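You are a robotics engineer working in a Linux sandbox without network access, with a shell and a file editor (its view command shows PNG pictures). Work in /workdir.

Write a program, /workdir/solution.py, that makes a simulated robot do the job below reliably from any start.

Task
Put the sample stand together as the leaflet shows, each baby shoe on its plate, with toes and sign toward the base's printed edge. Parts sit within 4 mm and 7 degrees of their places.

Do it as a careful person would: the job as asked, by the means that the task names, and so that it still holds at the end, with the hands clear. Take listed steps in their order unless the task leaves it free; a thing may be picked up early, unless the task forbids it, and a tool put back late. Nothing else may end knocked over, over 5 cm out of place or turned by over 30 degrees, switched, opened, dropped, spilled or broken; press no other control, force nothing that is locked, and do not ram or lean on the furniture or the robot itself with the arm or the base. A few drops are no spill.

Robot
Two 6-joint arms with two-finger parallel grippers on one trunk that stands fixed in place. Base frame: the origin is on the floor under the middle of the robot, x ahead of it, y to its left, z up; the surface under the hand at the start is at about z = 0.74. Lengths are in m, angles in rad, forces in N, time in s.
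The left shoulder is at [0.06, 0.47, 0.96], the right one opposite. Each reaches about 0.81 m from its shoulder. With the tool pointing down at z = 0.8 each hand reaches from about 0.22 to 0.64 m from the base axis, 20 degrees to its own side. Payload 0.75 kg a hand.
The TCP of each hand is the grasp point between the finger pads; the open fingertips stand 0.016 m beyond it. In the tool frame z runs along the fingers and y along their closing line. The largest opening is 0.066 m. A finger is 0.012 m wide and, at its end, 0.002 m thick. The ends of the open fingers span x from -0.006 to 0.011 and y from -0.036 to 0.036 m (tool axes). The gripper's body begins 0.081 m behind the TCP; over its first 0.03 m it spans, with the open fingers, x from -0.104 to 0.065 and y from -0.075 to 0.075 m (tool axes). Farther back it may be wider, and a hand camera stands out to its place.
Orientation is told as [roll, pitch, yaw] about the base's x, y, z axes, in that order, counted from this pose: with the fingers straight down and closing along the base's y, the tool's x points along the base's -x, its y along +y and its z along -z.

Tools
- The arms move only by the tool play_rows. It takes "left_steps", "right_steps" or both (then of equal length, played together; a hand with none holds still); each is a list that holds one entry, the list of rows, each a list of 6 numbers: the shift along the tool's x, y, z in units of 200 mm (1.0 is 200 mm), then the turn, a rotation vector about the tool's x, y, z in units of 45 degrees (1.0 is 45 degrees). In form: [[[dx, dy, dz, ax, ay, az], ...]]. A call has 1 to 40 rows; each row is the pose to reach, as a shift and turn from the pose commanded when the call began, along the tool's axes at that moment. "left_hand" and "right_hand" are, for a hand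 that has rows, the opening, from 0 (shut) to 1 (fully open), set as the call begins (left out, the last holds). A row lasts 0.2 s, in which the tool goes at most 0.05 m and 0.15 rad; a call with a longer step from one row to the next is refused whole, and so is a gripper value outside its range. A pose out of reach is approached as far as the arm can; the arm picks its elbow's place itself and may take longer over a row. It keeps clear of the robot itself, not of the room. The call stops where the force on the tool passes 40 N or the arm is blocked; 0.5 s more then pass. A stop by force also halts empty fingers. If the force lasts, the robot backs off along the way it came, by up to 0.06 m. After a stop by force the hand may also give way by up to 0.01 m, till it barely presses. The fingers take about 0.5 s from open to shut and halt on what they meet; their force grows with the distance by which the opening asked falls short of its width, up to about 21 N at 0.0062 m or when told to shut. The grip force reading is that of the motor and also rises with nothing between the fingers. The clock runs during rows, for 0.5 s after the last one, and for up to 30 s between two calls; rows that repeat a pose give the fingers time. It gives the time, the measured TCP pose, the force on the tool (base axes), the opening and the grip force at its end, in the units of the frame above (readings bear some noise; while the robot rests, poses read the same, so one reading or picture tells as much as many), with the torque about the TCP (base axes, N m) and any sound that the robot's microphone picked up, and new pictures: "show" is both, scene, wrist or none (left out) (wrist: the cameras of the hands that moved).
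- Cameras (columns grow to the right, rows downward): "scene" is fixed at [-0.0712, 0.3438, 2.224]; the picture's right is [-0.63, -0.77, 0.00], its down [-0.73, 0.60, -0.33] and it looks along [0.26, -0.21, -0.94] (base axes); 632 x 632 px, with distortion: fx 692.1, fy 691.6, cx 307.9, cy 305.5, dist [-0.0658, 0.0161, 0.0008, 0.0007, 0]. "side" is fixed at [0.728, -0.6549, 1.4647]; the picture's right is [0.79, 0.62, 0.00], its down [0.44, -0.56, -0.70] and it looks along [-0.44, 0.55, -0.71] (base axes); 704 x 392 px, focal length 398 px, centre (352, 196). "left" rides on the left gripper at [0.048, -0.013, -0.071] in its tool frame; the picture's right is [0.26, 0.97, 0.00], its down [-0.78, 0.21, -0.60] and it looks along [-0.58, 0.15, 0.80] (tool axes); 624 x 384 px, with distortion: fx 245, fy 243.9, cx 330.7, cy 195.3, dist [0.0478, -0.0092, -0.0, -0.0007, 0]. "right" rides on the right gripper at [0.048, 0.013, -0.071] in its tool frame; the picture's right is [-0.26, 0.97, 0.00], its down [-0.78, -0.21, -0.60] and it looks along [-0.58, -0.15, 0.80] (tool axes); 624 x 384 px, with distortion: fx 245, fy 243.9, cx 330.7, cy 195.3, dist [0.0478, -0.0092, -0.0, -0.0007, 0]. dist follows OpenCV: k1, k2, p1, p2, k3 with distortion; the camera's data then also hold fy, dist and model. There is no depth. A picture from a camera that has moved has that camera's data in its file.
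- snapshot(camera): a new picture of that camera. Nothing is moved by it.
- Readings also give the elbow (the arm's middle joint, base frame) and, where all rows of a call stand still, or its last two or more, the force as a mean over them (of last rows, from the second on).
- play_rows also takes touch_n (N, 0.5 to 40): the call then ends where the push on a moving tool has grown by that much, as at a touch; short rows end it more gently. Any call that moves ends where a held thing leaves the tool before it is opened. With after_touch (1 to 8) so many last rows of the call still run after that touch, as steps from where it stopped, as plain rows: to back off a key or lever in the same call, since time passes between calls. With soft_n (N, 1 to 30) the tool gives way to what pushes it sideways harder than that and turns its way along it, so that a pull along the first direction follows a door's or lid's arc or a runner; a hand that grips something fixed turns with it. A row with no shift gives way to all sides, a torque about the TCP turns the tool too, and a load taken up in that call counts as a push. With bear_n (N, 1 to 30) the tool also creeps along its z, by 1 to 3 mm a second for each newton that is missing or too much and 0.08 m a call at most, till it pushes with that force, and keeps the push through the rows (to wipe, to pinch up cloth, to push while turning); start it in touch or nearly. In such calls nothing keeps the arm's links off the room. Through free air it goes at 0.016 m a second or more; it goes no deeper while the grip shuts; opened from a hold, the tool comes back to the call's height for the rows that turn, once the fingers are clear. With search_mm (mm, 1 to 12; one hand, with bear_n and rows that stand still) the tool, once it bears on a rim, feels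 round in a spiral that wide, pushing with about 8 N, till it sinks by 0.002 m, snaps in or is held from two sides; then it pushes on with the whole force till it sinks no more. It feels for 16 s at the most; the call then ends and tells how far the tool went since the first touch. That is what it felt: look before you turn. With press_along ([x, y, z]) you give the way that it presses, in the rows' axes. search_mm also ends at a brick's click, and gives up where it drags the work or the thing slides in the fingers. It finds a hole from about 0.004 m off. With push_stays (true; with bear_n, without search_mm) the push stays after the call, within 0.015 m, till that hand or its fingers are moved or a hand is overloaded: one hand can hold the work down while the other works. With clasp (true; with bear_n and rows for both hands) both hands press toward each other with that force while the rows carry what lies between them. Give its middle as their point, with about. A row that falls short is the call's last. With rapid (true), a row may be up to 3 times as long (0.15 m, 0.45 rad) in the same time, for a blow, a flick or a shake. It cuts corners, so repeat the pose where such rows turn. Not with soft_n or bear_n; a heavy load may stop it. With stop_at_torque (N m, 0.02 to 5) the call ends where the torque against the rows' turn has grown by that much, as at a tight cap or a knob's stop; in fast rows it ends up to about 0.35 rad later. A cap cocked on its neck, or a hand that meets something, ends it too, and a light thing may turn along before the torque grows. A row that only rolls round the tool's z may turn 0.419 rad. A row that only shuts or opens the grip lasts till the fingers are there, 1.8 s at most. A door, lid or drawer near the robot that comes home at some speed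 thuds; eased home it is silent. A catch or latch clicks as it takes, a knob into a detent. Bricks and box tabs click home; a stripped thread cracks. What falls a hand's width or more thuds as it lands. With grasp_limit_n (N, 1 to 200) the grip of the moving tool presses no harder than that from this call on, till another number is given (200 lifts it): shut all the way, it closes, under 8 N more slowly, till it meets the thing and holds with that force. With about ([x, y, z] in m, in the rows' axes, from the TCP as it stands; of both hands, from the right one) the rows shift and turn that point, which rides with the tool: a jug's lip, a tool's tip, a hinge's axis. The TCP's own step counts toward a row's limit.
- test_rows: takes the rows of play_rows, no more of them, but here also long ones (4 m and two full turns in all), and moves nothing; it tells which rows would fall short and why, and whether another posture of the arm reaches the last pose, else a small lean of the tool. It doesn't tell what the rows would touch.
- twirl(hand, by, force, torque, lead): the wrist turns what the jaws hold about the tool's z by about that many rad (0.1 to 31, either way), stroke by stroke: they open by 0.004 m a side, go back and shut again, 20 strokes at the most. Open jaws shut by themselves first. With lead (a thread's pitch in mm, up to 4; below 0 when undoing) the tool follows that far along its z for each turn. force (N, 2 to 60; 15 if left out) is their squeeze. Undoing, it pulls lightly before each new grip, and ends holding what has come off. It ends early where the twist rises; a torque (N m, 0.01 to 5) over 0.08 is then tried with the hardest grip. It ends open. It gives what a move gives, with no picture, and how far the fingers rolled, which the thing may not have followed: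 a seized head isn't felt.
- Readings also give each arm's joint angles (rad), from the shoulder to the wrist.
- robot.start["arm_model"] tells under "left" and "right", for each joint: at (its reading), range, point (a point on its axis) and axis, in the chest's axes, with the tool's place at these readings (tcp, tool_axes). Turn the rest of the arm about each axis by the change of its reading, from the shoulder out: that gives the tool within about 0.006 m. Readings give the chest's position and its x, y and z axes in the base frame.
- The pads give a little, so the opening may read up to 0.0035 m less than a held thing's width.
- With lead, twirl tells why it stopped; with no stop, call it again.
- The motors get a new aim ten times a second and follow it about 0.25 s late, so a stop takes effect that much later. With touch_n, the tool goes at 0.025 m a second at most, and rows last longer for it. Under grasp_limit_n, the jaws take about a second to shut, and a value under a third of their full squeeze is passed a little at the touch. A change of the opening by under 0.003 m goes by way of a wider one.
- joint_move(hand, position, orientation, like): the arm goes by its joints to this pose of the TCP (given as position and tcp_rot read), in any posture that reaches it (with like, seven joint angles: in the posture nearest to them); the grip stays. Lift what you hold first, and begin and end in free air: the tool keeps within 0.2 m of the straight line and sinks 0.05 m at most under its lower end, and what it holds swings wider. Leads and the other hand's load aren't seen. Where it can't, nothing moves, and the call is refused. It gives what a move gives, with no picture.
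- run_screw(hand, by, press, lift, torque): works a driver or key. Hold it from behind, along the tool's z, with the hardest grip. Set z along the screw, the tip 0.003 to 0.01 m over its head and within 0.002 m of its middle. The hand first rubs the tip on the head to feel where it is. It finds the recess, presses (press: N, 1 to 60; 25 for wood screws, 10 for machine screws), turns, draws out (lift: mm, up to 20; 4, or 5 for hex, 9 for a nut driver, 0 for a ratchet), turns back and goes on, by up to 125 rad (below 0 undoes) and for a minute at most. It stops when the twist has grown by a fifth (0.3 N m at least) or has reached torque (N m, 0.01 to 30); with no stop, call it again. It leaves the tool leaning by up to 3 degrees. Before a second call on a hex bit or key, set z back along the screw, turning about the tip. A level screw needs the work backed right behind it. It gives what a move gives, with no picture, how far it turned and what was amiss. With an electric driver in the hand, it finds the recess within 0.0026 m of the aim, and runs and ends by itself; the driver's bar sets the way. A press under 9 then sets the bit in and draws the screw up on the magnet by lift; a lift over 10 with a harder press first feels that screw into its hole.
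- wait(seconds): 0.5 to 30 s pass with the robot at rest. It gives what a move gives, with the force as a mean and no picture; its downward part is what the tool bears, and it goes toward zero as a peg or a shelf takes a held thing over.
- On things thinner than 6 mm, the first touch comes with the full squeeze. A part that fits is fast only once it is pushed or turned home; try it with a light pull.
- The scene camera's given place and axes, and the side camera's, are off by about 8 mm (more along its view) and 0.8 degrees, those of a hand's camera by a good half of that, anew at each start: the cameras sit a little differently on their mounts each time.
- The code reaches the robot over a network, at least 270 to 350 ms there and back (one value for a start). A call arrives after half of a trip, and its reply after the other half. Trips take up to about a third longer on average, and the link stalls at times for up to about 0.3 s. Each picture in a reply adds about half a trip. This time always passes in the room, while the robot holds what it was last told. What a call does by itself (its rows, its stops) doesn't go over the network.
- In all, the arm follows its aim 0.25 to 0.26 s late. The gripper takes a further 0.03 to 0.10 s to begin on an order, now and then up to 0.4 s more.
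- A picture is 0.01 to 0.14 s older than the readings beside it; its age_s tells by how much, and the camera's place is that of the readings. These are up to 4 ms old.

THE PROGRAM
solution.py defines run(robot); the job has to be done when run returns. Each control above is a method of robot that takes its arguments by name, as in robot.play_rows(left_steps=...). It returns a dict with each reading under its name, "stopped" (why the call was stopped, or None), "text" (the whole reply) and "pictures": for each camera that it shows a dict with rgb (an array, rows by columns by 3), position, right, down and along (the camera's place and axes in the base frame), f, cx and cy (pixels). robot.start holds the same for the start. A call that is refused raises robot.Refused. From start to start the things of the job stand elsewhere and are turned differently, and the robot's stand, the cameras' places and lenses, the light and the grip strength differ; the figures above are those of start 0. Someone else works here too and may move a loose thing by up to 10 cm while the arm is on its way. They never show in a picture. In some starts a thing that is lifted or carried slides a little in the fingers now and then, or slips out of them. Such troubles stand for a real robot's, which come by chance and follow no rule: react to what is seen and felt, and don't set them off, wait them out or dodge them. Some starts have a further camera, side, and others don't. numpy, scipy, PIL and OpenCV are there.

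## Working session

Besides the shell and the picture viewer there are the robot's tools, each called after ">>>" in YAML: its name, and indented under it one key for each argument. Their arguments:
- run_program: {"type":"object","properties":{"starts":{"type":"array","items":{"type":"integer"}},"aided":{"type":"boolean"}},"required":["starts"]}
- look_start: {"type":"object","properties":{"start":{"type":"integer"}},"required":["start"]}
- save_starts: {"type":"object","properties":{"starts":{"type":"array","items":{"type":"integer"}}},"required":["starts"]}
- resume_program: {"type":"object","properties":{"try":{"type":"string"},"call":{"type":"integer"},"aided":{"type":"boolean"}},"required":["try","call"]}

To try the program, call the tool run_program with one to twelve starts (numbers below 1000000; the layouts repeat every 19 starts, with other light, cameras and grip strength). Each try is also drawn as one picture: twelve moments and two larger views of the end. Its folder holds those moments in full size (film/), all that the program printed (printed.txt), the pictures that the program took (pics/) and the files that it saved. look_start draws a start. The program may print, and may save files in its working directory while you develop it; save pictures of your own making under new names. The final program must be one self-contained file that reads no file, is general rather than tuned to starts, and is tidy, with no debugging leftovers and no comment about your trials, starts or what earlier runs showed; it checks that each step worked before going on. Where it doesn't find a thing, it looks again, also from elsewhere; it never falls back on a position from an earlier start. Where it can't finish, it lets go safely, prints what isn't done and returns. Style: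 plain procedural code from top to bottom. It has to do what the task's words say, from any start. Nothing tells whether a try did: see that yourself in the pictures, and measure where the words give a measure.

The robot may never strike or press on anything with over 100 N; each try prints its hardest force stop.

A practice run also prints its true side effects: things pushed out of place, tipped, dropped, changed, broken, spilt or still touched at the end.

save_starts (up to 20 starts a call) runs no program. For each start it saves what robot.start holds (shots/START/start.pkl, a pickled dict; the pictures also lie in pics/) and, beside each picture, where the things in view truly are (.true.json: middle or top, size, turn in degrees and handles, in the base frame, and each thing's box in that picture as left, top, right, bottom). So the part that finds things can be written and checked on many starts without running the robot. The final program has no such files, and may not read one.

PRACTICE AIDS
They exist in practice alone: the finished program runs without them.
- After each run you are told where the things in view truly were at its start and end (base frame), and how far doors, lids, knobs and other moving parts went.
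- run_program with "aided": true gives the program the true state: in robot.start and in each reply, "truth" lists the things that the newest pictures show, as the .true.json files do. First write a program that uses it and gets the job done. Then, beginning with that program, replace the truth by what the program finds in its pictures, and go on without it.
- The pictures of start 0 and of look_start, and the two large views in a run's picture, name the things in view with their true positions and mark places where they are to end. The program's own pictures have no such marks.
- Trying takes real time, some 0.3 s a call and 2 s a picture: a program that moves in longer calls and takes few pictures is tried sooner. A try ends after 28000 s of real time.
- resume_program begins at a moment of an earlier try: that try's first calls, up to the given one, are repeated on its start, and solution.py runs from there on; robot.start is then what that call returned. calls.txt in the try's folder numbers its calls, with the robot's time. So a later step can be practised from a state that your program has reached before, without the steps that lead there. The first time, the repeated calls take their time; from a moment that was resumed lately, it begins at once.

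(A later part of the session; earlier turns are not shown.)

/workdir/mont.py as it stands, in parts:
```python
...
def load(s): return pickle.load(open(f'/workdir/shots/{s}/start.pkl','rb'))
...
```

View /workdir/v/a.png

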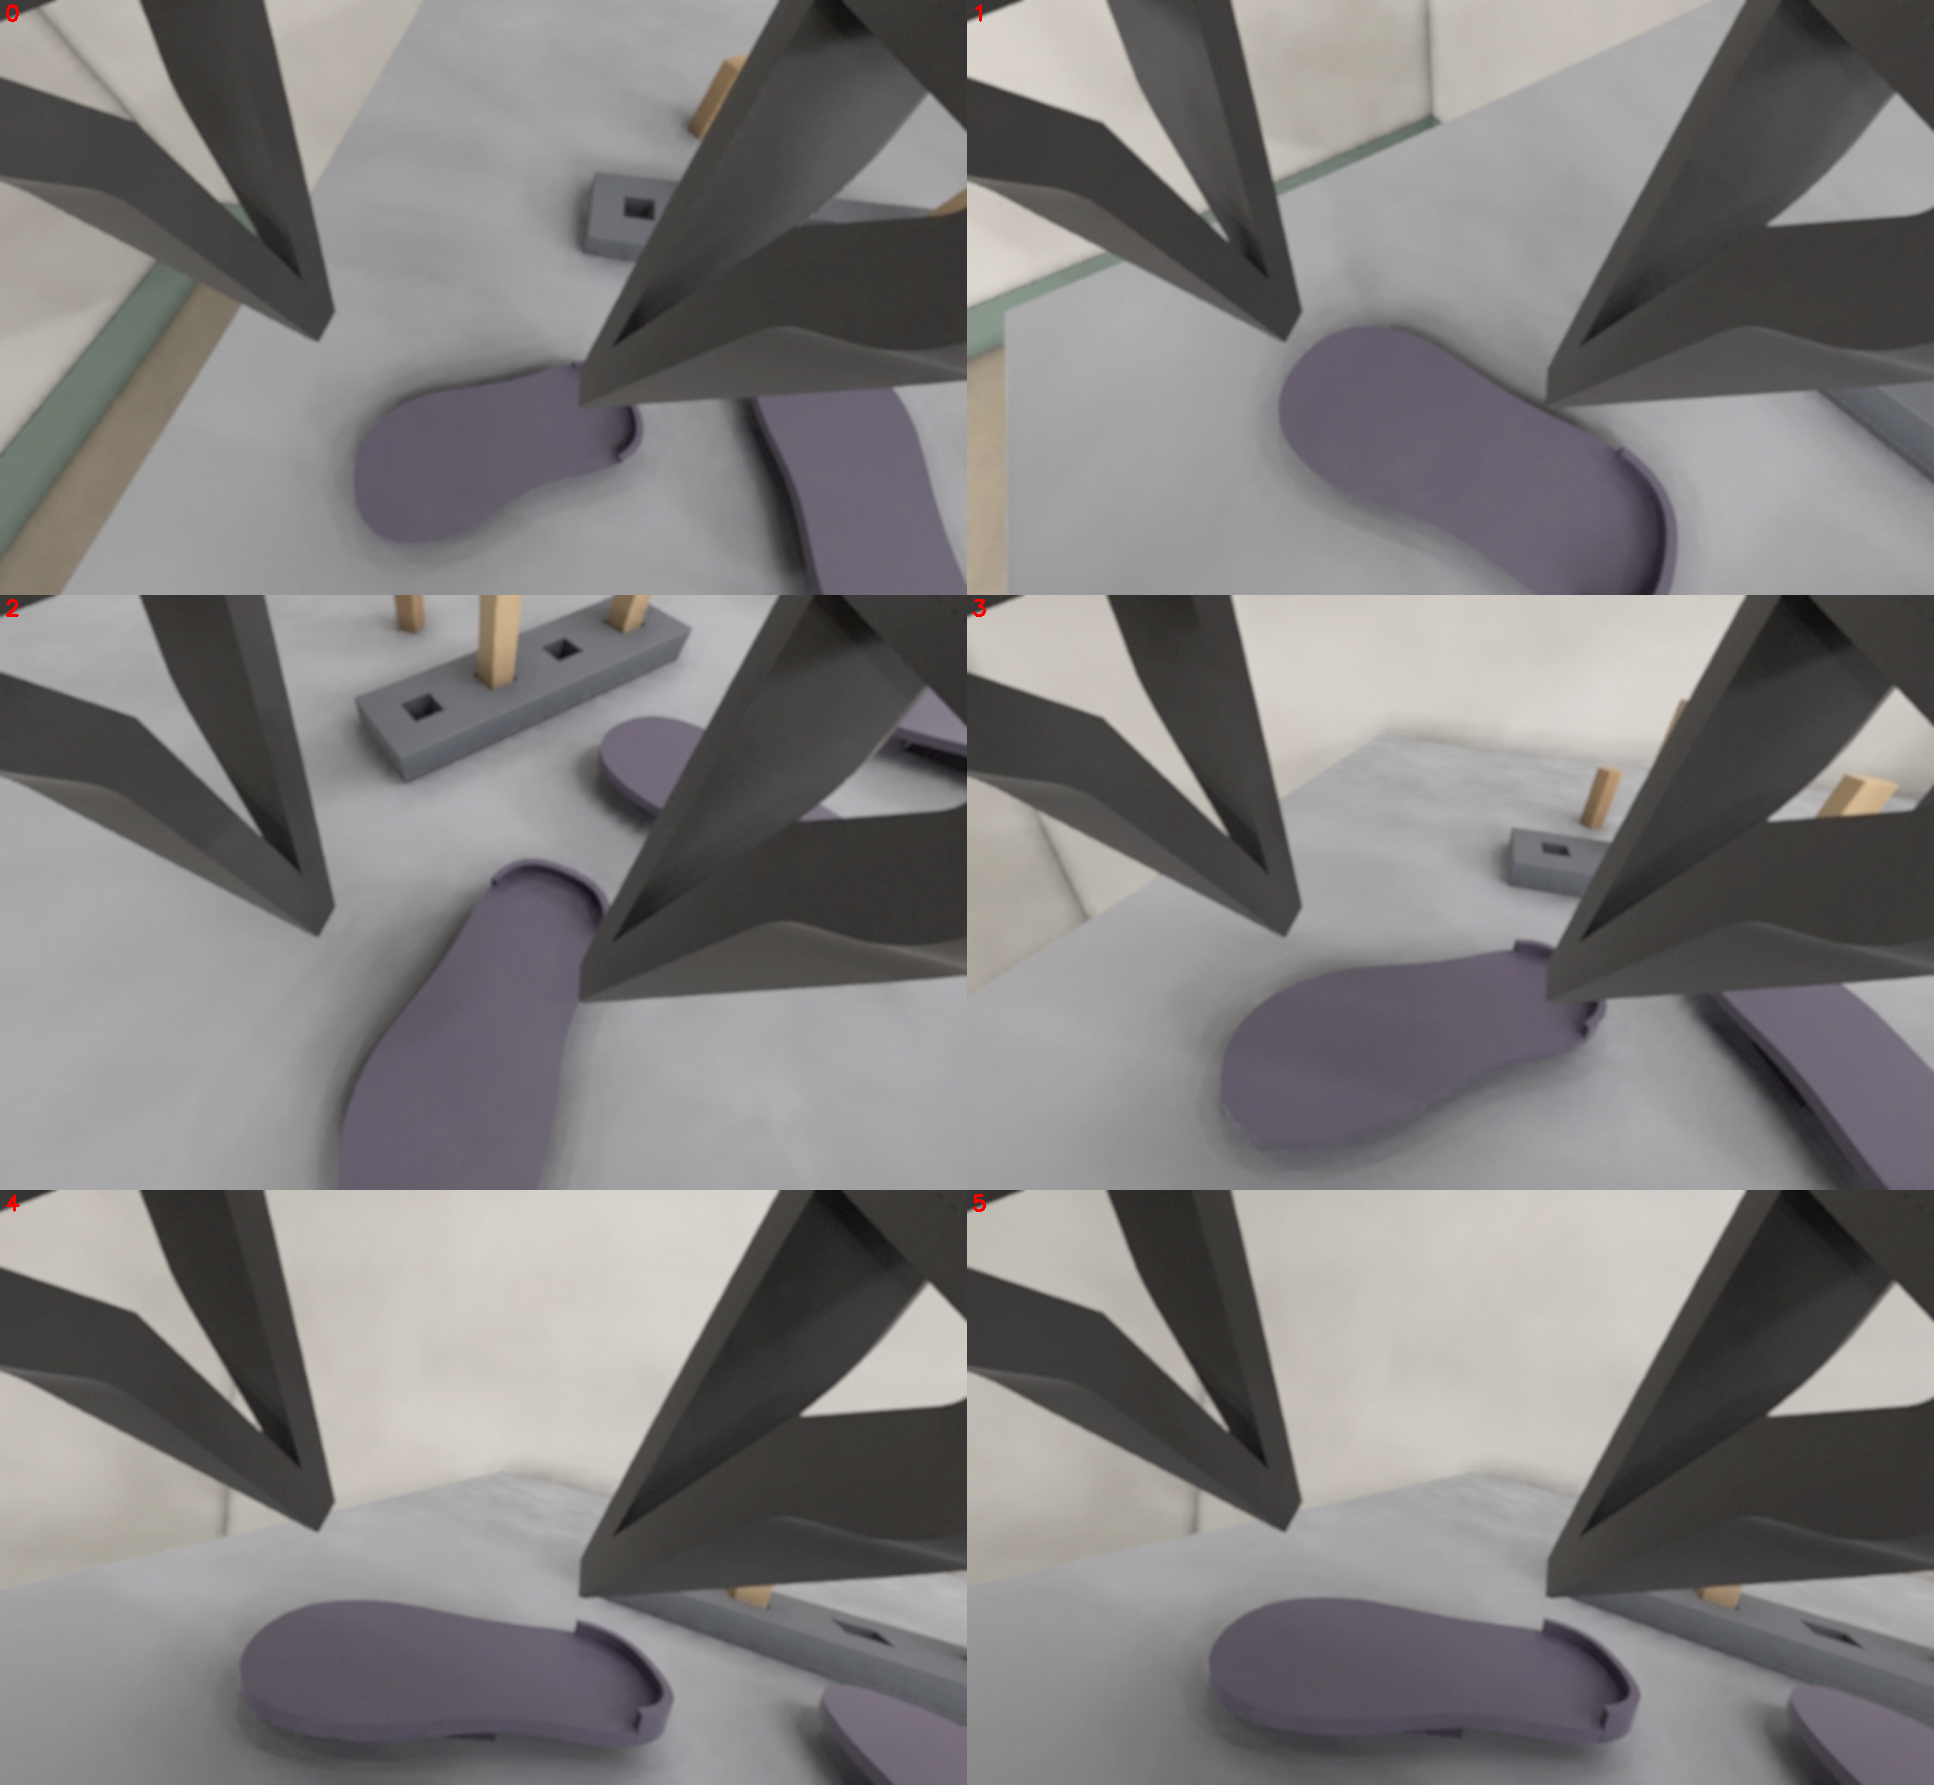

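View /workdir/v/b.png

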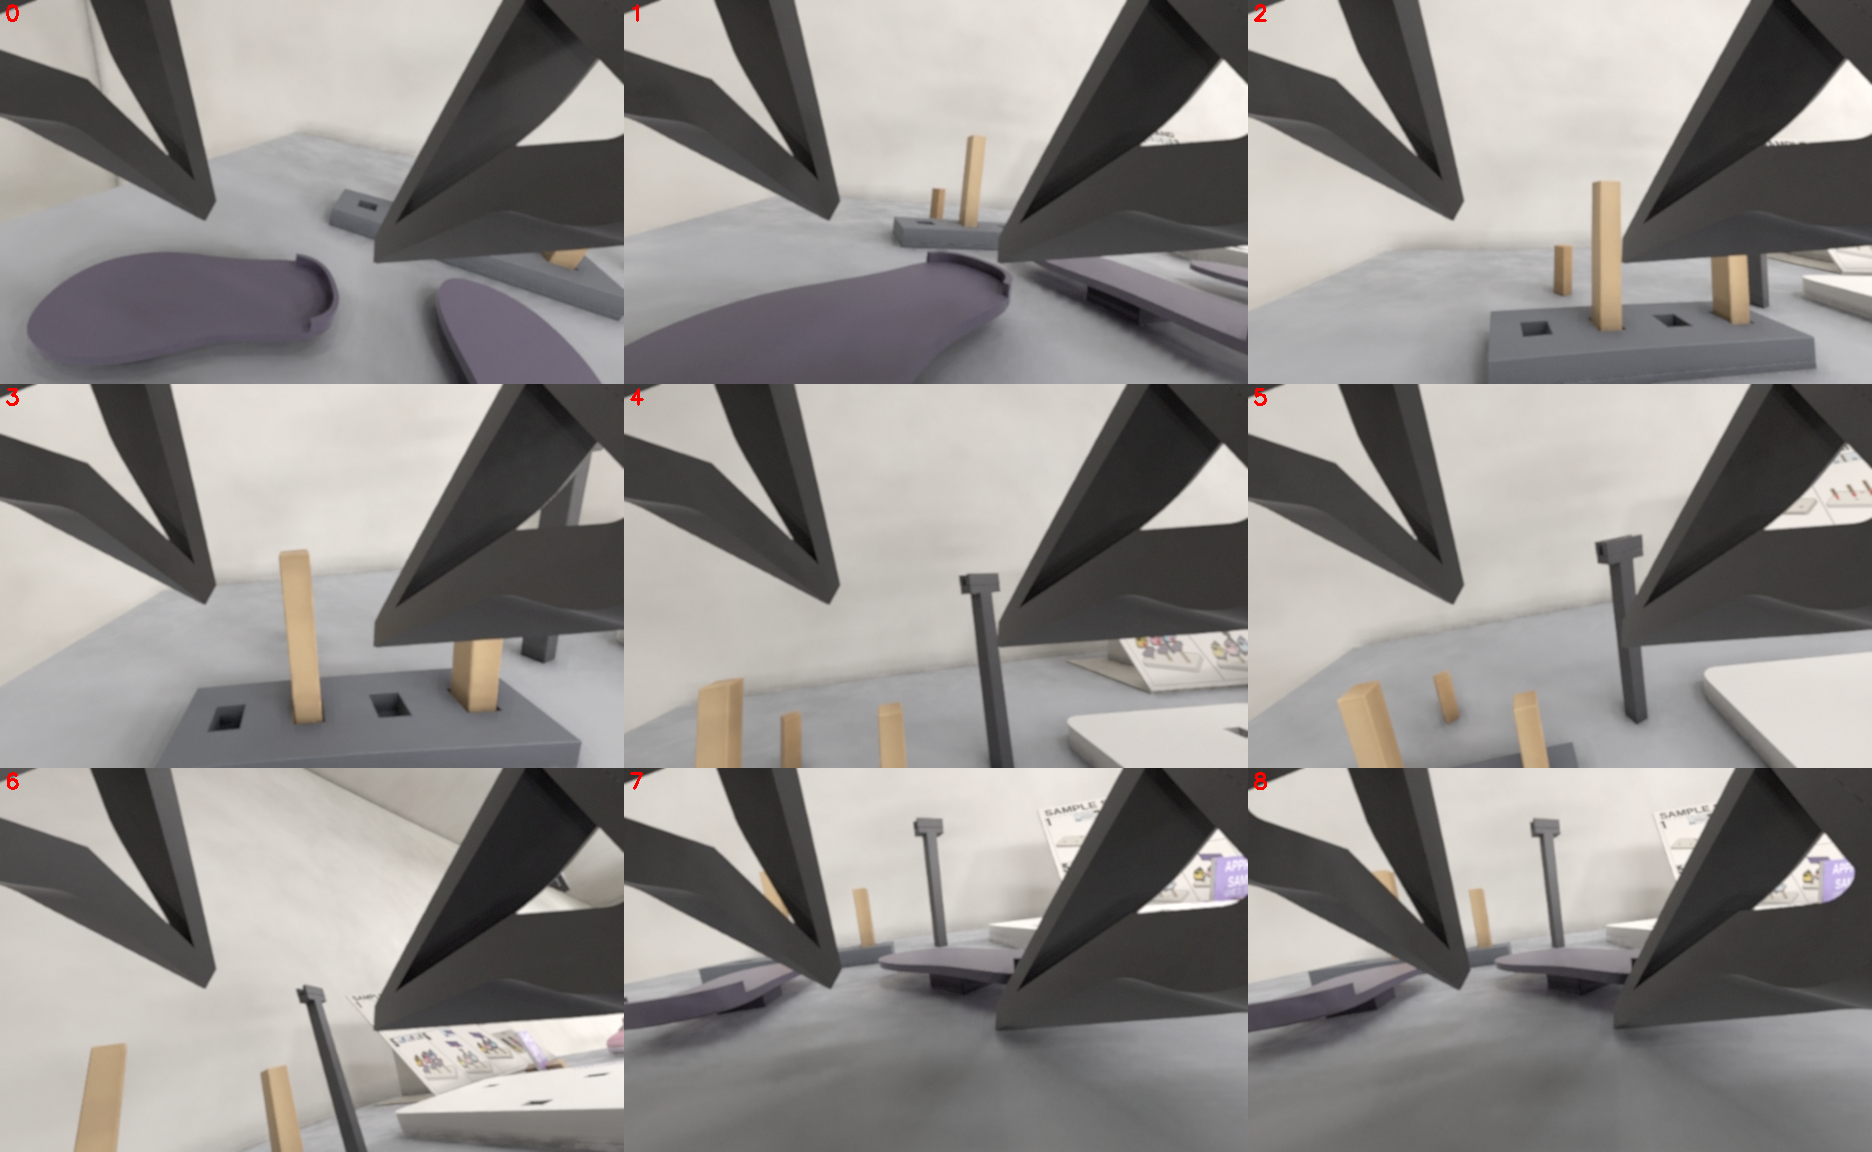

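View /workdir/v/c.png

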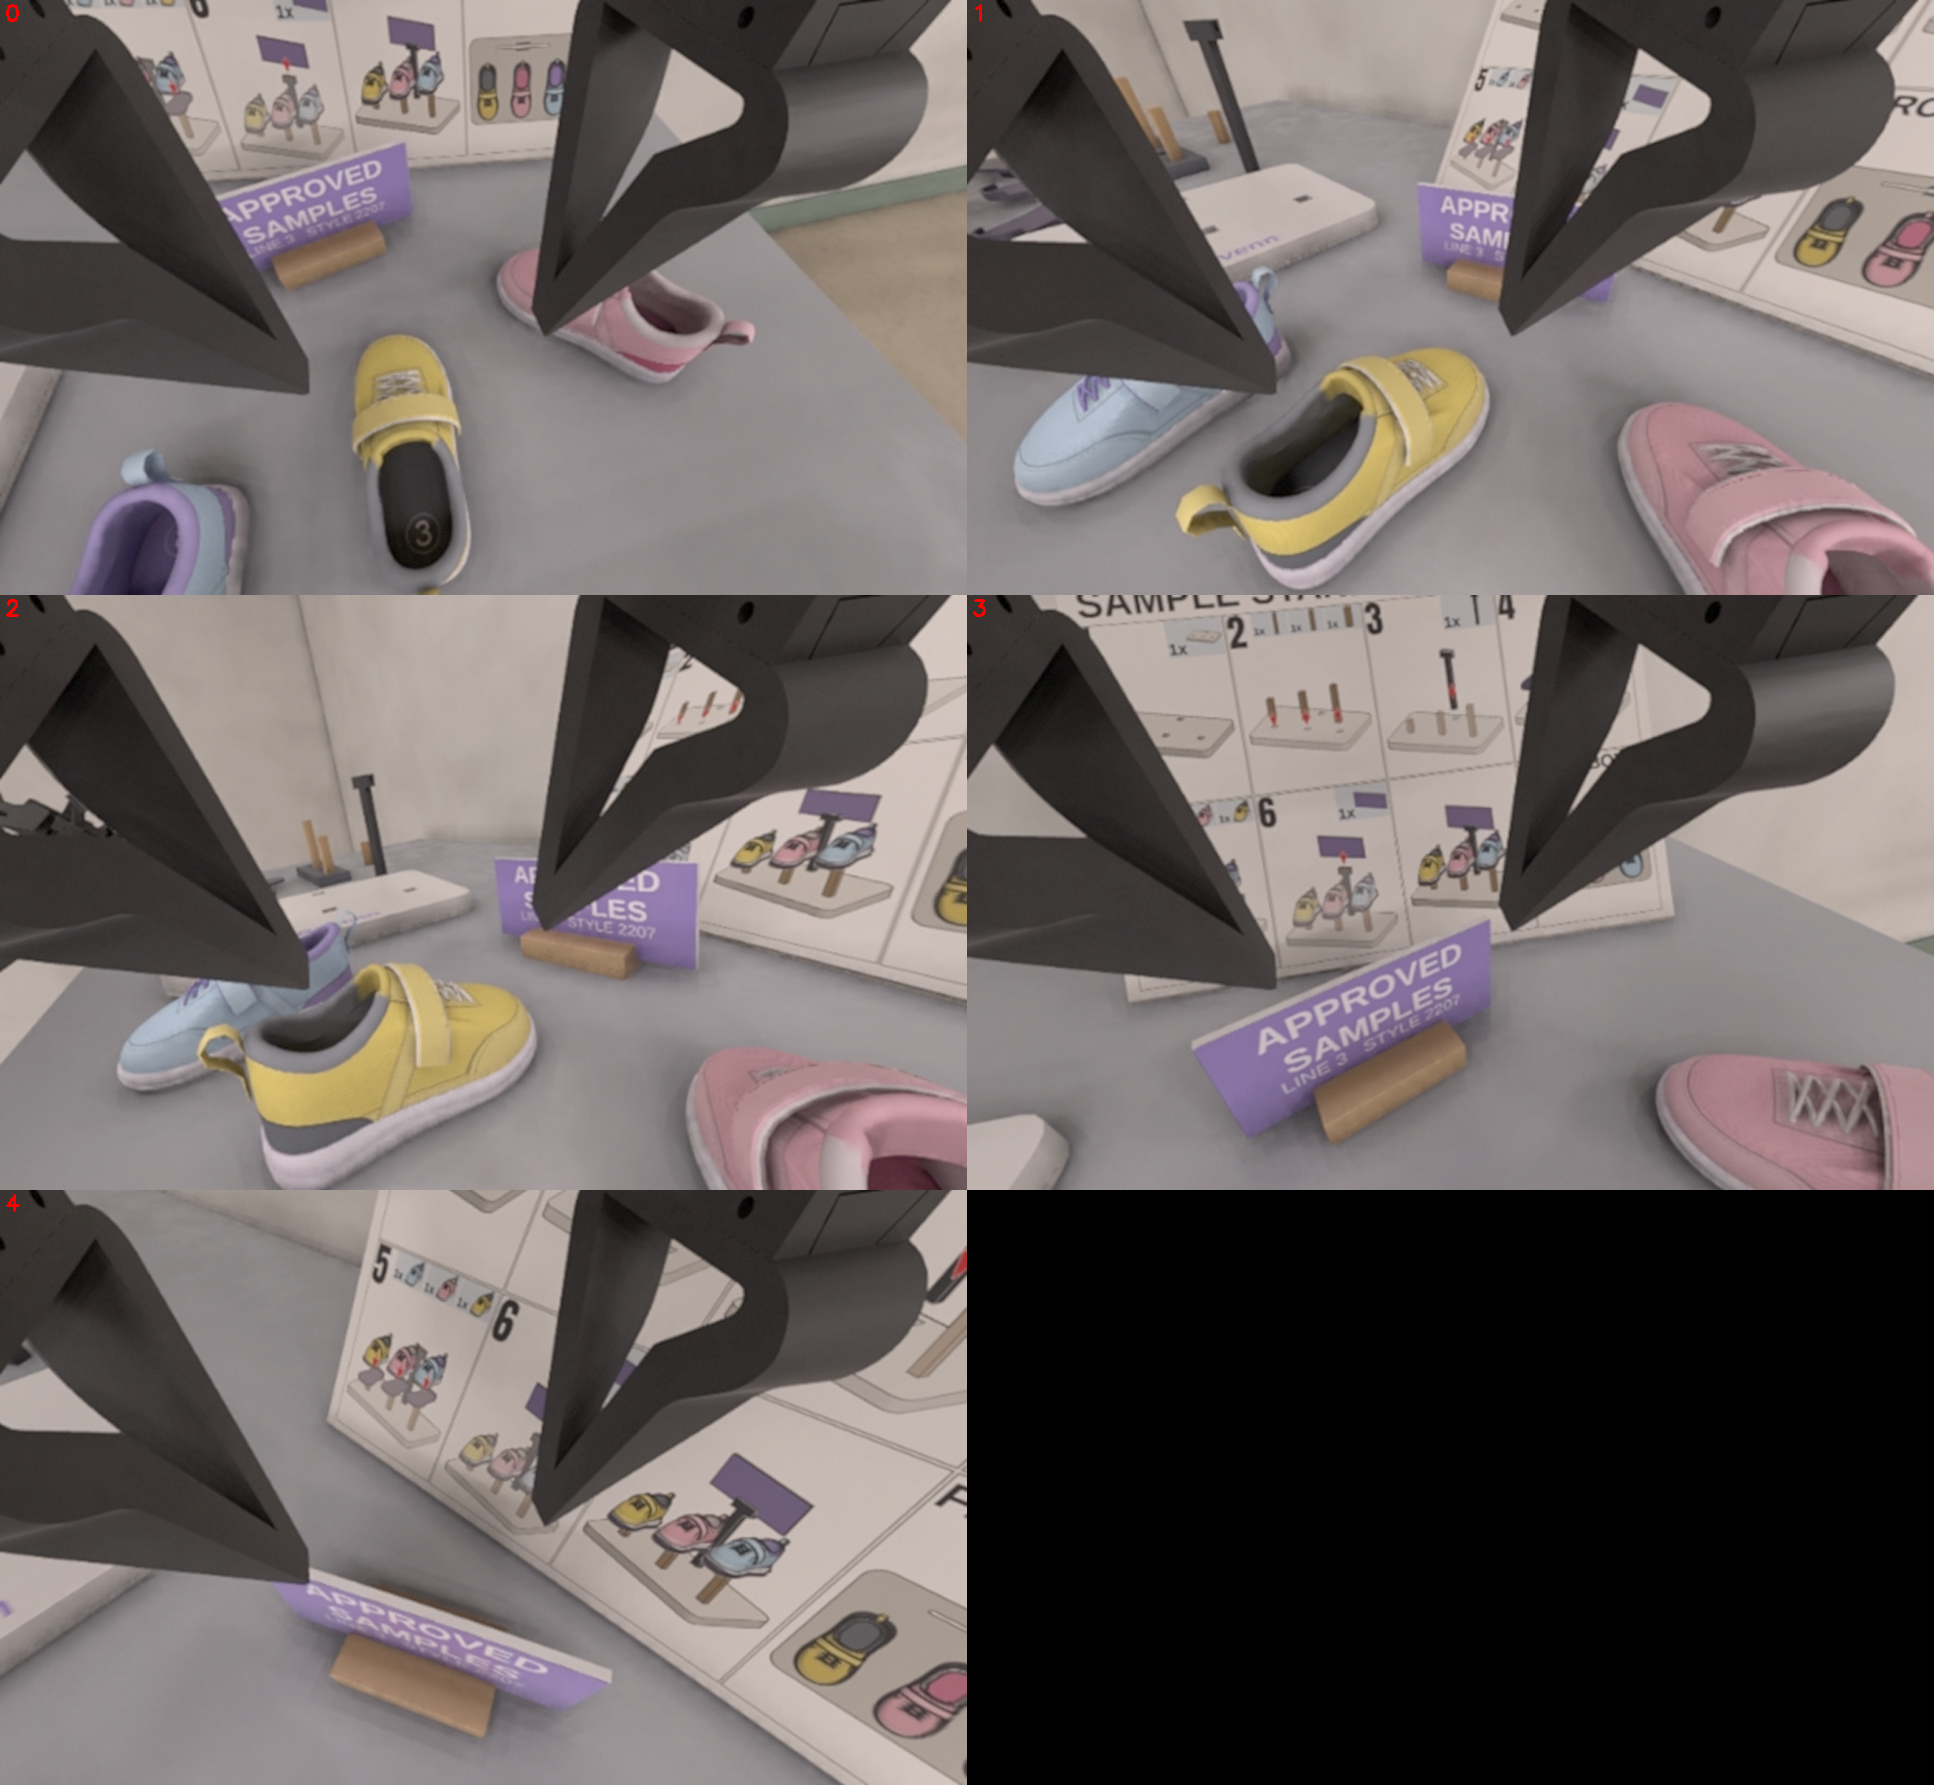

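View /workdir/runs/004_start14/film.png

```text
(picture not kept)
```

```bash
cd /workdir; cat > kin.py <<'E'
import numpy as np
from scipy.spatial.transform import Rotation as Rot
R0=np.diag([-1.,1.,-1.])
def Rx(a): c,s=np.cos(a),np.sin(a); return np.array([[1,0,0],[0,c,-s],[0,s,c]])
def Ry(a): c,s=np.cos(a),np.sin(a); return np.array([[c,0,s],[0,1,0],[-s,0,c]])
def Rz(a): c,s=np.cos(a),np.sin(a); return np.array([[c,-s,0],[s,c,0],[0,0,1]])
def T_(R=np.eye(3),p=(0,0,0)):
    T=np.eye(4); T[:3,:3]=R; T[:3,3]=p; return T
def rpy2R(r): return Rz(r[2])@Ry(r[1])@Rx(r[0])@R0
def R2rpy(R): return Rot.from_matrix(R@R0.T).as_euler('xyz')
def rv(R): return Rot.from_matrix(R[:3,:3]).as_rotvec()
def ex(w): return Rot.from_rotvec(w).as_matrix()
def inv(T): return T_(T[:3,:3].T,-T[:3,:3].T@T[:3,3])
SH={'left':np.array([.06,.47,.96]),'right':np.array([.06,-.47,.96])}
SG={'left':np.array([-1,1,1,-1,1,-1]),'right':np.ones(6)}
UP=np.array([.05955,0,.3]); FA=.3; WR=.1998
def canon(h,q7): return np.delete(np.array(q7),2)*SG[h]
def fk(h,a,full=False):
    R1=Rz(a[0]); R2=R1@Ry(a[1]); e=SH[h]+R2@UP
    R3=R2@Ry(a[2]); w=e+R3[:,2]*FA
    R4=R3@Rz(a[3]); R5=R4@Ry(a[4]); R6=R5@Rz(a[5])
    T=T_(R6,w+R6[:,2]*WR)
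    return (T,e,w,[R1,R2,R3,R4,R5,R6]) if full else T
def reading(r,h): return T_(rpy2R(r[h+'_tcp_rot']),r[h+'_position'])
E
python3 - <<'E'
from kin import *
import pickle
np.set_printoptions(precision=4,suppress=True,linewidth=150)
o=pickle.load(open('runs/004_start14/out.pkl','rb'))
for r in o:
  for h in ('left','right'):
    T,e,w,_=fk(h,canon(h,r[h+'_joint angles']),True); M=reading(r,h)
    if h in r['pictures']: print(h,(T[:3,3]-M[:3,3])*1000,rv(T[:3,:3].T@M[:3,:3]),(e-r[h+'_elbow'])*1000, end=' ')
    if h in r['pictures']:
        p=r['pictures'][h]; C=T_(np.c_[p['right'],p['down'],p['along']],p['position']); X=inv(M)@C; print(X[:3,3],X[:3,2],X[:3,0])
print(o[5]['text'])
E
```

```text
left [-0.3822  0.1253 -0.0938] [ 0.001  -0.0001 -0.0012] [ 0.4879 -1.9658 -0.8528] [ 0.0482 -0.0125 -0.0716] [-0.5773  0.1536  0.802 ] [ 0.2553  0.9669 -0.0014]
left [-0.6896 -0.1104  0.0384] [-0.0001 -0.0015 -0.0006] [ 1.0989  0.3709 -0.1959] [ 0.0482 -0.0126 -0.0714] [-0.5771  0.1536  0.8021] [ 0.2567  0.9665 -0.0003]
left [-0.0415  0.3761  0.1757] [ 0.     -0.002   0.0007] [-3.0951  1.7639  0.4099] [ 0.0483 -0.0124 -0.0716] [-0.5747  0.1536  0.8037] [ 0.2574  0.9663 -0.0006]
left [ 0.0381 -0.3309  0.1606] [ 0.0006 -0.0004 -0.0032] [-1.5252 -1.3011  0.12  ] [ 0.0482 -0.0126 -0.0713] [-0.5765  0.1548  0.8023] [ 0.257   0.9664 -0.0017]
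left [ 0.1034 -0.0761 -0.2422] [-0.0006 -0.002  -0.0027] [1.0068 0.5926 0.8519] [ 0.0476 -0.0125 -0.0711] [-0.5766  0.1535  0.8026] [ 0.256   0.9667 -0.001 ]
left [0.2507 0.3815 0.036 ] [-0.0005  0.0001 -0.0013] [ 0.2942  1.9571 -2.1631] [ 0.0477 -0.0122 -0.0711] [-0.5765  0.1529  0.8027] [ 0.2558  0.9667 -0.0006]
left [-0.134   0.2171 -0.3953] [ 0.0016 -0.0025 -0.001 ] [ 2.4315 -2.8595  0.9902] [ 0.0476 -0.0124 -0.0714] [-0.5763  0.1545  0.8025] [ 0.2566  0.9665 -0.0017]
left [ 0.3457 -0.0001  0.0841] [ 0.0006  0.0001 -0.0017] [-0.0228 -1.9578  1.7254] [ 0.0477 -0.0123 -0.0711] [-0.5768  0.1539  0.8023] [ 0.256   0.9667 -0.0014]
left [ 0.2016  0.4589 -0.2209] [-0.0002 -0.0018 -0.0019] [ 0.3708  0.1981 -1.2562] [ 0.0476 -0.0122 -0.071 ] [-0.576   0.1537  0.8029] [ 0.2563  0.9666 -0.0011]
left [-0.4446 -0.4743 -0.7985] [-0.0035 -0.0022 -0.0012] [ 0.9224 -2.4911 -1.9639] [ 0.0478 -0.0122 -0.0712] [-0.5767  0.1514  0.8028] [0.2548 0.967  0.0006]
left [-0.1212  0.1087 -0.4085] [-0.0013 -0.0014  0.0001] [-1.2323  1.0559  0.4152] [ 0.0477 -0.012  -0.0712] [-0.5769  0.1526  0.8024] [ 0.2555  0.9669 -0.0001]
left [ 0.2401 -0.0576  0.2786] [ 0.0001  0.0001 -0.    ] [-1.8714 -0.3876  1.3152] [ 0.0479 -0.0123 -0.0709] [-0.5763  0.1536  0.8026] [ 0.2568  0.9664 -0.0007]
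left [-0.1882 -0.1628 -0.1333] [-0.0001 -0.0022 -0.0012] [1.8831 0.3337 2.7412] [ 0.0477 -0.0123 -0.071 ] [-0.576   0.1532  0.8029] [ 0.2554  0.9669 -0.0012]
left [-0.0153 -0.2351  0.0206] [ 0.0003 -0.0003  0.0009] [ 0.1832  2.5582 -2.3643] [ 0.0477 -0.0123 -0.0713] [-0.5766  0.1547  0.8023] [ 0.2564  0.9666 -0.0023]
left [-0.1388  0.2711 -0.2556] [-0.0011 -0.0013 -0.003 ] [0.1997 1.5283 1.2441] [ 0.0477 -0.0124 -0.0712] [-0.5766  0.1525  0.8026] [ 0.2555  0.9668 -0.0001]
right [-0.2694 -0.1332 -0.4826] [-0.0014 -0.0014  0.002 ] [-0.2739  0.3241 -1.1225] [ 0.0488  0.0129 -0.0702] [-0.5773 -0.1511  0.8023] [-0.2544  0.9671 -0.0008]
right [ 0.1687 -0.3528  0.0088] [-0.0014 -0.      0.0026] [-3.1222  0.3465  0.1711] [ 0.0485  0.0134 -0.0704] [-0.578  -0.1524  0.8017] [-0.2554  0.9669 -0.0004]
right [-0.2378  0.0707  0.3123] [ 0.0011 -0.0011  0.0029] [-2.5903  0.6406 -1.4245] [ 0.0486  0.0134 -0.0706] [-0.5774 -0.1505  0.8026] [-0.2553  0.9668 -0.0022]
right [-0.1318  0.196  -0.1853] [-0.0012 -0.0018 -0.0004] [3.5918 0.6047 3.2074] [ 0.049   0.0129 -0.0705] [-0.5764 -0.1532  0.8026] [-0.2563  0.9667  0.0004]
right [-0.1546  0.2219 -0.428 ] [ 0.0006 -0.0011  0.0021] [-2.3576 -0.3941 -0.0503] [ 0.0483  0.0133 -0.0702] [-0.5772 -0.1517  0.8024] [-0.2554  0.9669 -0.0009]
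clock: 15.0
left_position: [0.3163, 0.5681, 0.8192]
left_tcp_rot: [-0.003, -0.714, 0.304]
left_force: [0.9, 0.8, 3.2]
left_ft_torque: [-0.03, 0.17, 0.06]
left_grip_width: 0.066
left_grasp_force: 0.1
left_joint angles: [-0.428, 0.014, 0.0, 2.855, 2.944, 0.445, -3.058]
left_elbow: [0.1177, 0.4945, 1.2613]
left hand out of reach, approached as far as the arm can: row 1 (row 1: joint 6 at its end (1 is at the shoulder); short by 0.019 m and 0.105 rad)
right_position: [0.4145, -0.3071, 1.0695]
right_tcp_rot: [-0.009, 0.014, 0.002]
right_force: [0.2, 0.2, 1.1]
right_ft_torque: [0.09, 0.01, 0.02]
right_grip_width: 0.066
right_grasp_force: 0.0
right_joint angles: [0.431, 0.117, 0.0, 1.395, -0.002, 1.648, 0.429]
right_elbow: [0.147, -0.4313, 1.2495]
left joints allow a turn about the tool's z of: [0.0, -2.269]
chest position: [0.0001, -0.0001, 0.9601]
chest axes: [[1.0, 0.0, 0.0], [0.0, 1.0, 0.0], [0.0, 0.0, 1.0]]
```

```bash
cd /workdir; cat >> kin.py <<'E'
LO=np.array([-3.054,-1.815,0.035,-3.054,-1.833,-3.054]); HI=np.array([3.054,1.222,3.107,3.054,2.199,3.054])
LU=np.linalg.norm(UP); AU=np.arctan2(UP[0],UP[2])
def ik(h,T):
    w=T[:3,3]-T[:3,2]*WR-SH[h]; r=np.hypot(w[0],w[1]); d=np.hypot(r,w[2])
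    c=(d*d-LU*LU-FA*FA)/(2*LU*FA)
    if abs(c)>1: return None
    b=np.arccos(c)
    a1=np.arctan2(w[1],w[0]); a2=np.arctan2(r,w[2])-np.arctan2(FA*np.sin(b),LU+FA*c)-AU; a3=b+AU
    M=(Rz(a1)@Ry(a2+a3)).T@T[:3,:3]
    return np.array([a1,a2,a3,np.arctan2(M[1,2],M[0,2]),np.arccos(np.clip(M[2,2],-1,1)),np.arctan2(M[2,1],-M[2,0])])
E
cat > lib0.py <<'E'
exec(open('/workdir/kin.py').read())
import cv2,pickle,time
np.set_printoptions(precision=4,suppress=True,linewidth=170)
class S: pass
def init(robot):
    S.robot=robot; S.last=robot.start; S.cmd={}; S.log=[]
    for h in('left','right'): S.cmd[h]=reading(robot.start,h)
def interp(A,B,t): return T_(A[:3,:3]@ex(rv(A[:3,:3].T@B[:3,:3])*t),A[:3,3]+(B[:3,3]-A[:3,3])*t)
def okq(a): return a is not None and (a>LO+.05).all() and (a<HI-.05).all() and a[4]>0.3 and a[2]>0.3 and abs(a[3])<2
def path(A,B,step=0.04,astep=0.12):
    n=int(max(1,np.ceil(np.linalg.norm(B[:3,3]-A[:3,3])/step),np.ceil(np.linalg.norm(rv(A[:3,:3].T@B[:3,:3]))/astep)))
    return [interp(A,B,k/n) for k in range(1,n+1)]
def can(h,B): return all(okq(ik(h,T)) for T in path(S.cmd[h],B))
def move(h,B,step=0.04,astep=0.12,hold=0,grip=None,tag='',**kw):
    A=S.cmd[h]; P=path(A,B,step,astep)+[B]*hold
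    assert all(okq(ik(h,T)) for T in P),[ik(h,T) for T in P]
    rows=[[*((inv(A)@T)[:3,3]/.2),*(rv(inv(A)@T)/(np.pi/4))] for T in P]
    kw[h+'_steps']=[[[float(x) for x in r] for r in rows]]
    if grip is not None: kw[h+'_hand']=grip
    r=S.robot.play_rows(**kw); S.cmd[h]=B if not r['stopped'] else reading(r,h); S.last=r
    if r['stopped'] or 'out of reach' in r['text']: print(r['text'])
    r['cmd']=B; r['hand']=h; r['tag']=tag; S.log.append(r)
    return r
CAMP={'left':np.array([0.048,-0.013,-0.071]),'right':np.array([0.048,0.013,-0.071])}
def nrm(v): v=np.array(v,float); return v/np.linalg.norm(v)
def look_pose(h,target,rpy,dist,off=(-0.3,0.0)):
    R=rpy2R(rpy); d=nrm([off[0],off[1],1])
    return T_(R,np.array(target)-R@(CAMP[h]+d*dist))
def dump(): pickle.dump(S.log,open('out.pkl','wb'))
E
cat > solution.py <<'E'
exec(open('/workdir/lib0.py').read())
def run(robot):
    init(robot); rng=np.random.default_rng(int(robot.start['left_position'][0]*1e4))
    T=robot.start['truth']
    def get(n): return [np.array(t['centre']) for t in T if t['name']==n]
    c=get('stand base')[0]
    move('right',T_(rpy2R([0,0,0]),[0.35,-0.45,1.05]))
    for h in ('left','right'):
        n=0
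        for k in range(3000):
            B=look_pose(h,c+[*rng.uniform(-.07,.07,2),0],[rng.uniform(-.6,.6),rng.uniform(-.7,.3),rng.uniform(-2,2)],rng.uniform(0.18,0.35),off=(-0.4,0))
            if B[2,3]<0.87 or B[1,3]>0.25 or not can(h,B) or len(path(S.cmd[h],B))>16: continue
            r=move(h,B,show='wrist',tag='cal'); n+=1
            if n>=(24 if h=='left' else 10): break
        if h=='left':
            B=T_(rpy2R([0,0,-0.5]),[c[0],c[1],0.93]); move(h,B)
            for ax in range(3):
                for sg in (1,-1):
                    for k in range(6):
                        B=B.copy(); B[ax,3]+=sg*0.002; move(h,B,tag='step')
            for k in range(3):
                r=robot.wait(seconds=1); print(r['left_position'])
            move(h,T_(rpy2R([0,0,0]),[0.35,0.35,1.08]))
    dump()
E
```

```text
(no output)
```

>>> run_program:
  starts: [16,5,35]
  aided: true

```text
start 16: the program ran to its end; ended at 146 s after 76 calls; force stops 0; side effects: none; picture: runs/005_start16/film.png
truly, at the start (base frame, m): stand base middle [0.328, 0.088, 0.752], turned -93.0 degrees; short post middle [0.458, 0.526, 0.767], turned -167.0 degrees; shoe plate middle [0.372, 0.546, 0.752], turned -170.0 degrees; yellow baby shoe middle [0.299, -0.23, 0.773], turned -100.0 degrees; medium post middle [0.564, 0.252, 0.787], turned -103.0 degrees; shoe plate middle [0.351, 0.406, 0.752], turned -97.0 degrees; pink baby shoe middle [0.384, -0.362, 0.773], turned -82.0 degrees; long post middle [0.587, 0.35, 0.802], turned -103.0 degrees; shoe plate middle [0.302, 0.306, 0.752], turned -101.0 degrees; light blue baby shoe middle [0.3, -0.137, 0.773], turned -88.0 degrees; sign post middle [0.443, 0.3, 0.831], turned -167.0 degrees; purple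 sign middle [0.455, -0.166, 0.781], turned -110.0 degrees; shoe strap middle [0.306, -0.232, 0.79], turned to -0.0 degrees (shut 0.0, open 110.0); shoe strap middle [0.391, -0.361, 0.79], turned to -0.0 degrees (shut 0.0, open 110.0); shoe strap middle [0.308, -0.137, 0.79], turned to -0.0 degrees (shut 0.0, open 110.0); sign block middle [0.455, -0.166, 0.749], turned -110.0 degrees
truly, at the end (base frame, m): stand base middle [0.328, 0.088, 0.752], turned -93.0 degrees; short post middle [0.458, 0.526, 0.767], turned -167.0 degrees; shoe plate middle [0.372, 0.546, 0.752], turned -170.0 degrees; yellow baby shoe middle [0.299, -0.23, 0.773], turned -100.0 degrees; medium post middle [0.564, 0.252, 0.787], turned -103.0 degrees; shoe plate middle [0.351, 0.406, 0.752], turned -97.0 degrees; pink baby shoe middle [0.384, -0.362, 0.773], turned -82.0 degrees; long post middle [0.587, 0.35, 0.802], turned -103.0 degrees; shoe plate middle [0.302, 0.306, 0.752], turned -101.0 degrees; light blue baby shoe middle [0.3, -0.137, 0.773], turned -88.0 degrees; sign post middle [0.443, 0.3, 0.831], turned -167.0 degrees; purple sign middle [0.455, -0.166, 0.781], turned -110.0 degrees; sign block middle [0.455, -0.166, 0.749], turned -110.0 degrees; leaflet middle [0.656, -0.178, 0.873], turned -86.0 degrees; shoe strap middle [0.308, -0.137, 0.79], turned to -0.0 degrees (shut 0.0, open 110.0); shoe strap middle [0.306, -0.232, 0.79], turned to -0.0 degrees (shut 0.0, open 110.0)
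truly, parts that move: shoe strap turns from 0 (shut) to 110 (open) degrees: -0 at the start, -0 to -0 on the way, -0 at the end; shoe strap turns from 0 (shut) to 110 (open) degrees: -0 at the start, -0 to -0 on the way, -0 at the end; shoe strap turns from 0 (shut) to 110 (open) degrees: -0 at the start, -0 to -0 on the way, -0 at the end
[0.3302, 0.0908, 0.9277]
[0.3301, 0.091, 0.9272]
[0.3302, 0.0909, 0.9269]

start 5: the program ran to its end; ended at 141 s after 76 calls; force stops 0; side effects: none; picture: runs/005_start5/film.png
truly, at the start (base frame, m): stand base middle [0.337, 0.136, 0.752], turned -93.0 degrees; short post middle [0.506, 0.298, 0.767], turned -82.0 degrees; shoe plate middle [0.377, 0.597, 0.752], turned 2.0 degrees; yellow baby shoe middle [0.263, -0.165, 0.773], turned -86.0 degrees; medium post middle [0.504, 0.395, 0.787], turned -90.0 degrees; shoe plate middle [0.595, 0.264, 0.752], turned -173.0 degrees; pink baby shoe middle [0.384, -0.337, 0.773], turned -169.0 degrees; long post middle [0.503, 0.495, 0.802], turned -90.0 degrees; shoe plate middle [0.275, 0.397, 0.752], turned -103.0 degrees; light blue baby shoe middle [0.305, -0.069, 0.773], turned -89.0 degrees; sign post middle [0.428, 0.485, 0.831], turned -93.0 degrees; purple sign middle [0.493, -0.123, 0.781], turned -103.0 degrees; shoe strap middle [0.271, -0.164, 0.79], turned to -0.0 degrees (shut 0.0, open 110.0); shoe strap middle [0.386, -0.344, 0.79], turned to -0.0 degrees (shut 0.0, open 110.0); shoe strap middle [0.312, -0.069, 0.79], turned to -0.0 degrees (shut 0.0, open 110.0); sign block middle [0.493, -0.123, 0.749], turned -103.0 degrees
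truly, at the end (base frame, m): stand base middle [0.337, 0.136, 0.752], turned -93.0 degrees; short post middle [0.506, 0.298, 0.767], turned -82.0 degrees; shoe plate middle [0.377, 0.597, 0.752], turned 2.0 degrees; yellow baby shoe middle [0.263, -0.165, 0.773], turned -86.0 degrees; medium post middle [0.504, 0.395, 0.787], turned -90.0 degrees; shoe plate middle [0.595, 0.264, 0.752], turned -173.0 degrees; pink baby shoe middle [0.384, -0.337, 0.773], turned -169.0 degrees; long post middle [0.503, 0.495, 0.802], turned -90.0 degrees; shoe plate middle [0.275, 0.397, 0.752], turned -103.0 degrees; light blue baby shoe middle [0.305, -0.069, 0.773], turned -89.0 degrees; sign post middle [0.428, 0.485, 0.831], turned -93.0 degrees; purple sign middle [0.493, -0.123, 0.781], turned -103.0 degrees; shoe strap middle [0.312, -0.069, 0.79], turned to -0.0 degrees (shut 0.0, open 110.0); shoe strap middle [0.271, -0.164, 0.79], turned to -0.0 degrees (shut 0.0, open 110.0); sign block middle [0.493, -0.123, 0.749], turned -103.0 degrees; post rack middle [0.503, 0.47, 0.75], turned -90.0 degrees
truly, parts that move: shoe strap turns from 0 (shut) to 110 (open) degrees: -0 at the start, -0 to -0 on the way, -0 at the end; shoe strap turns from 0 (shut) to 110 (open) degrees: -0 at the start, -0 to -0 on the way, -0 at the end; shoe strap turns from 0 (shut) to 110 (open) degrees: -0 at the start, -0 to -0 on the way, -0 at the end
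[0.3385, 0.1356, 0.936]
[0.3384, 0.1357, 0.9356]
[0.3382, 0.136, 0.9351]

start 35: the program ran to its end; ended at 159 s after 76 calls; force stops 0; side effects: none; picture: runs/005_start35/film.png
truly, at the start (base frame, m): stand base middle [0.328, 0.088, 0.752], turned -93.0 degrees; short post middle [0.458, 0.526, 0.767], turned -167.0 degrees; shoe plate middle [0.372, 0.546, 0.752], turned -170.0 degrees; yellow baby shoe middle [0.299, -0.23, 0.773], turned -100.0 degrees; medium post middle [0.564, 0.252, 0.787], turned -103.0 degrees; shoe plate middle [0.351, 0.406, 0.752], turned -97.0 degrees; pink baby shoe middle [0.384, -0.362, 0.773], turned -82.0 degrees; long post middle [0.587, 0.349, 0.802], turned -103.0 degrees; shoe plate middle [0.302, 0.306, 0.752], turned -101.0 degrees; light blue baby shoe middle [0.3, -0.138, 0.773], turned -88.0 degrees; sign post middle [0.443, 0.3, 0.831], turned -167.0 degrees; purple sign middle [0.454, -0.166, 0.781], turned -110.0 degrees; shoe strap middle [0.306, -0.232, 0.79], turned to -0.0 degrees (shut 0.0, open 110.0); shoe strap middle [0.391, -0.361, 0.79], turned to -0.0 degrees (shut 0.0, open 110.0); shoe strap middle [0.308, -0.137, 0.79], turned to -0.0 degrees (shut 0.0, open 110.0); sign block middle [0.454, -0.166, 0.749], turned -110.0 degrees
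truly, at the end (base frame, m): stand base middle [0.328, 0.088, 0.752], turned -93.0 degrees; short post middle [0.458, 0.526, 0.767], turned -167.0 degrees; shoe plate middle [0.372, 0.546, 0.752], turned -170.0 degrees; yellow baby shoe middle [0.299, -0.23, 0.773], turned -100.0 degrees; medium post middle [0.564, 0.252, 0.787], turned -103.0 degrees; shoe plate middle [0.351, 0.406, 0.752], turned -97.0 degrees; pink baby shoe middle [0.384, -0.362, 0.773], turned -82.0 degrees; long post middle [0.587, 0.349, 0.802], turned -103.0 degrees; shoe plate middle [0.302, 0.306, 0.752], turned -101.0 degrees; light blue baby shoe middle [0.3, -0.138, 0.773], turned -88.0 degrees; sign post middle [0.443, 0.3, 0.831], turned -167.0 degrees; purple sign middle [0.454, -0.166, 0.781], turned -110.0 degrees; shoe strap middle [0.308, -0.137, 0.79], turned to -0.0 degrees (shut 0.0, open 110.0); shoe strap middle [0.306, -0.232, 0.79], turned to -0.0 degrees (shut 0.0, open 110.0); sign block middle [0.454, -0.166, 0.749], turned -110.0 degrees; shoe strap middle [0.391, -0.361, 0.79], turned to -0.0 degrees (shut 0.0, open 110.0)
truly, parts that move: shoe strap turns from 0 (shut) to 110 (open) degrees: -0 at the start, -0 to -0 on the way, -0 at the end; shoe strap turns from 0 (shut) to 110 (open) degrees: -0 at the start, -0 to -0 on the way, -0 at the end; shoe strap turns from 0 (shut) to 110 (open) degrees: -0 at the start, -0 to -0 on the way, -0 at the end
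[0.3291, 0.0911, 0.9269]
[0.3289, 0.0912, 0.9264]
[0.3288, 0.0913, 0.9262]
```

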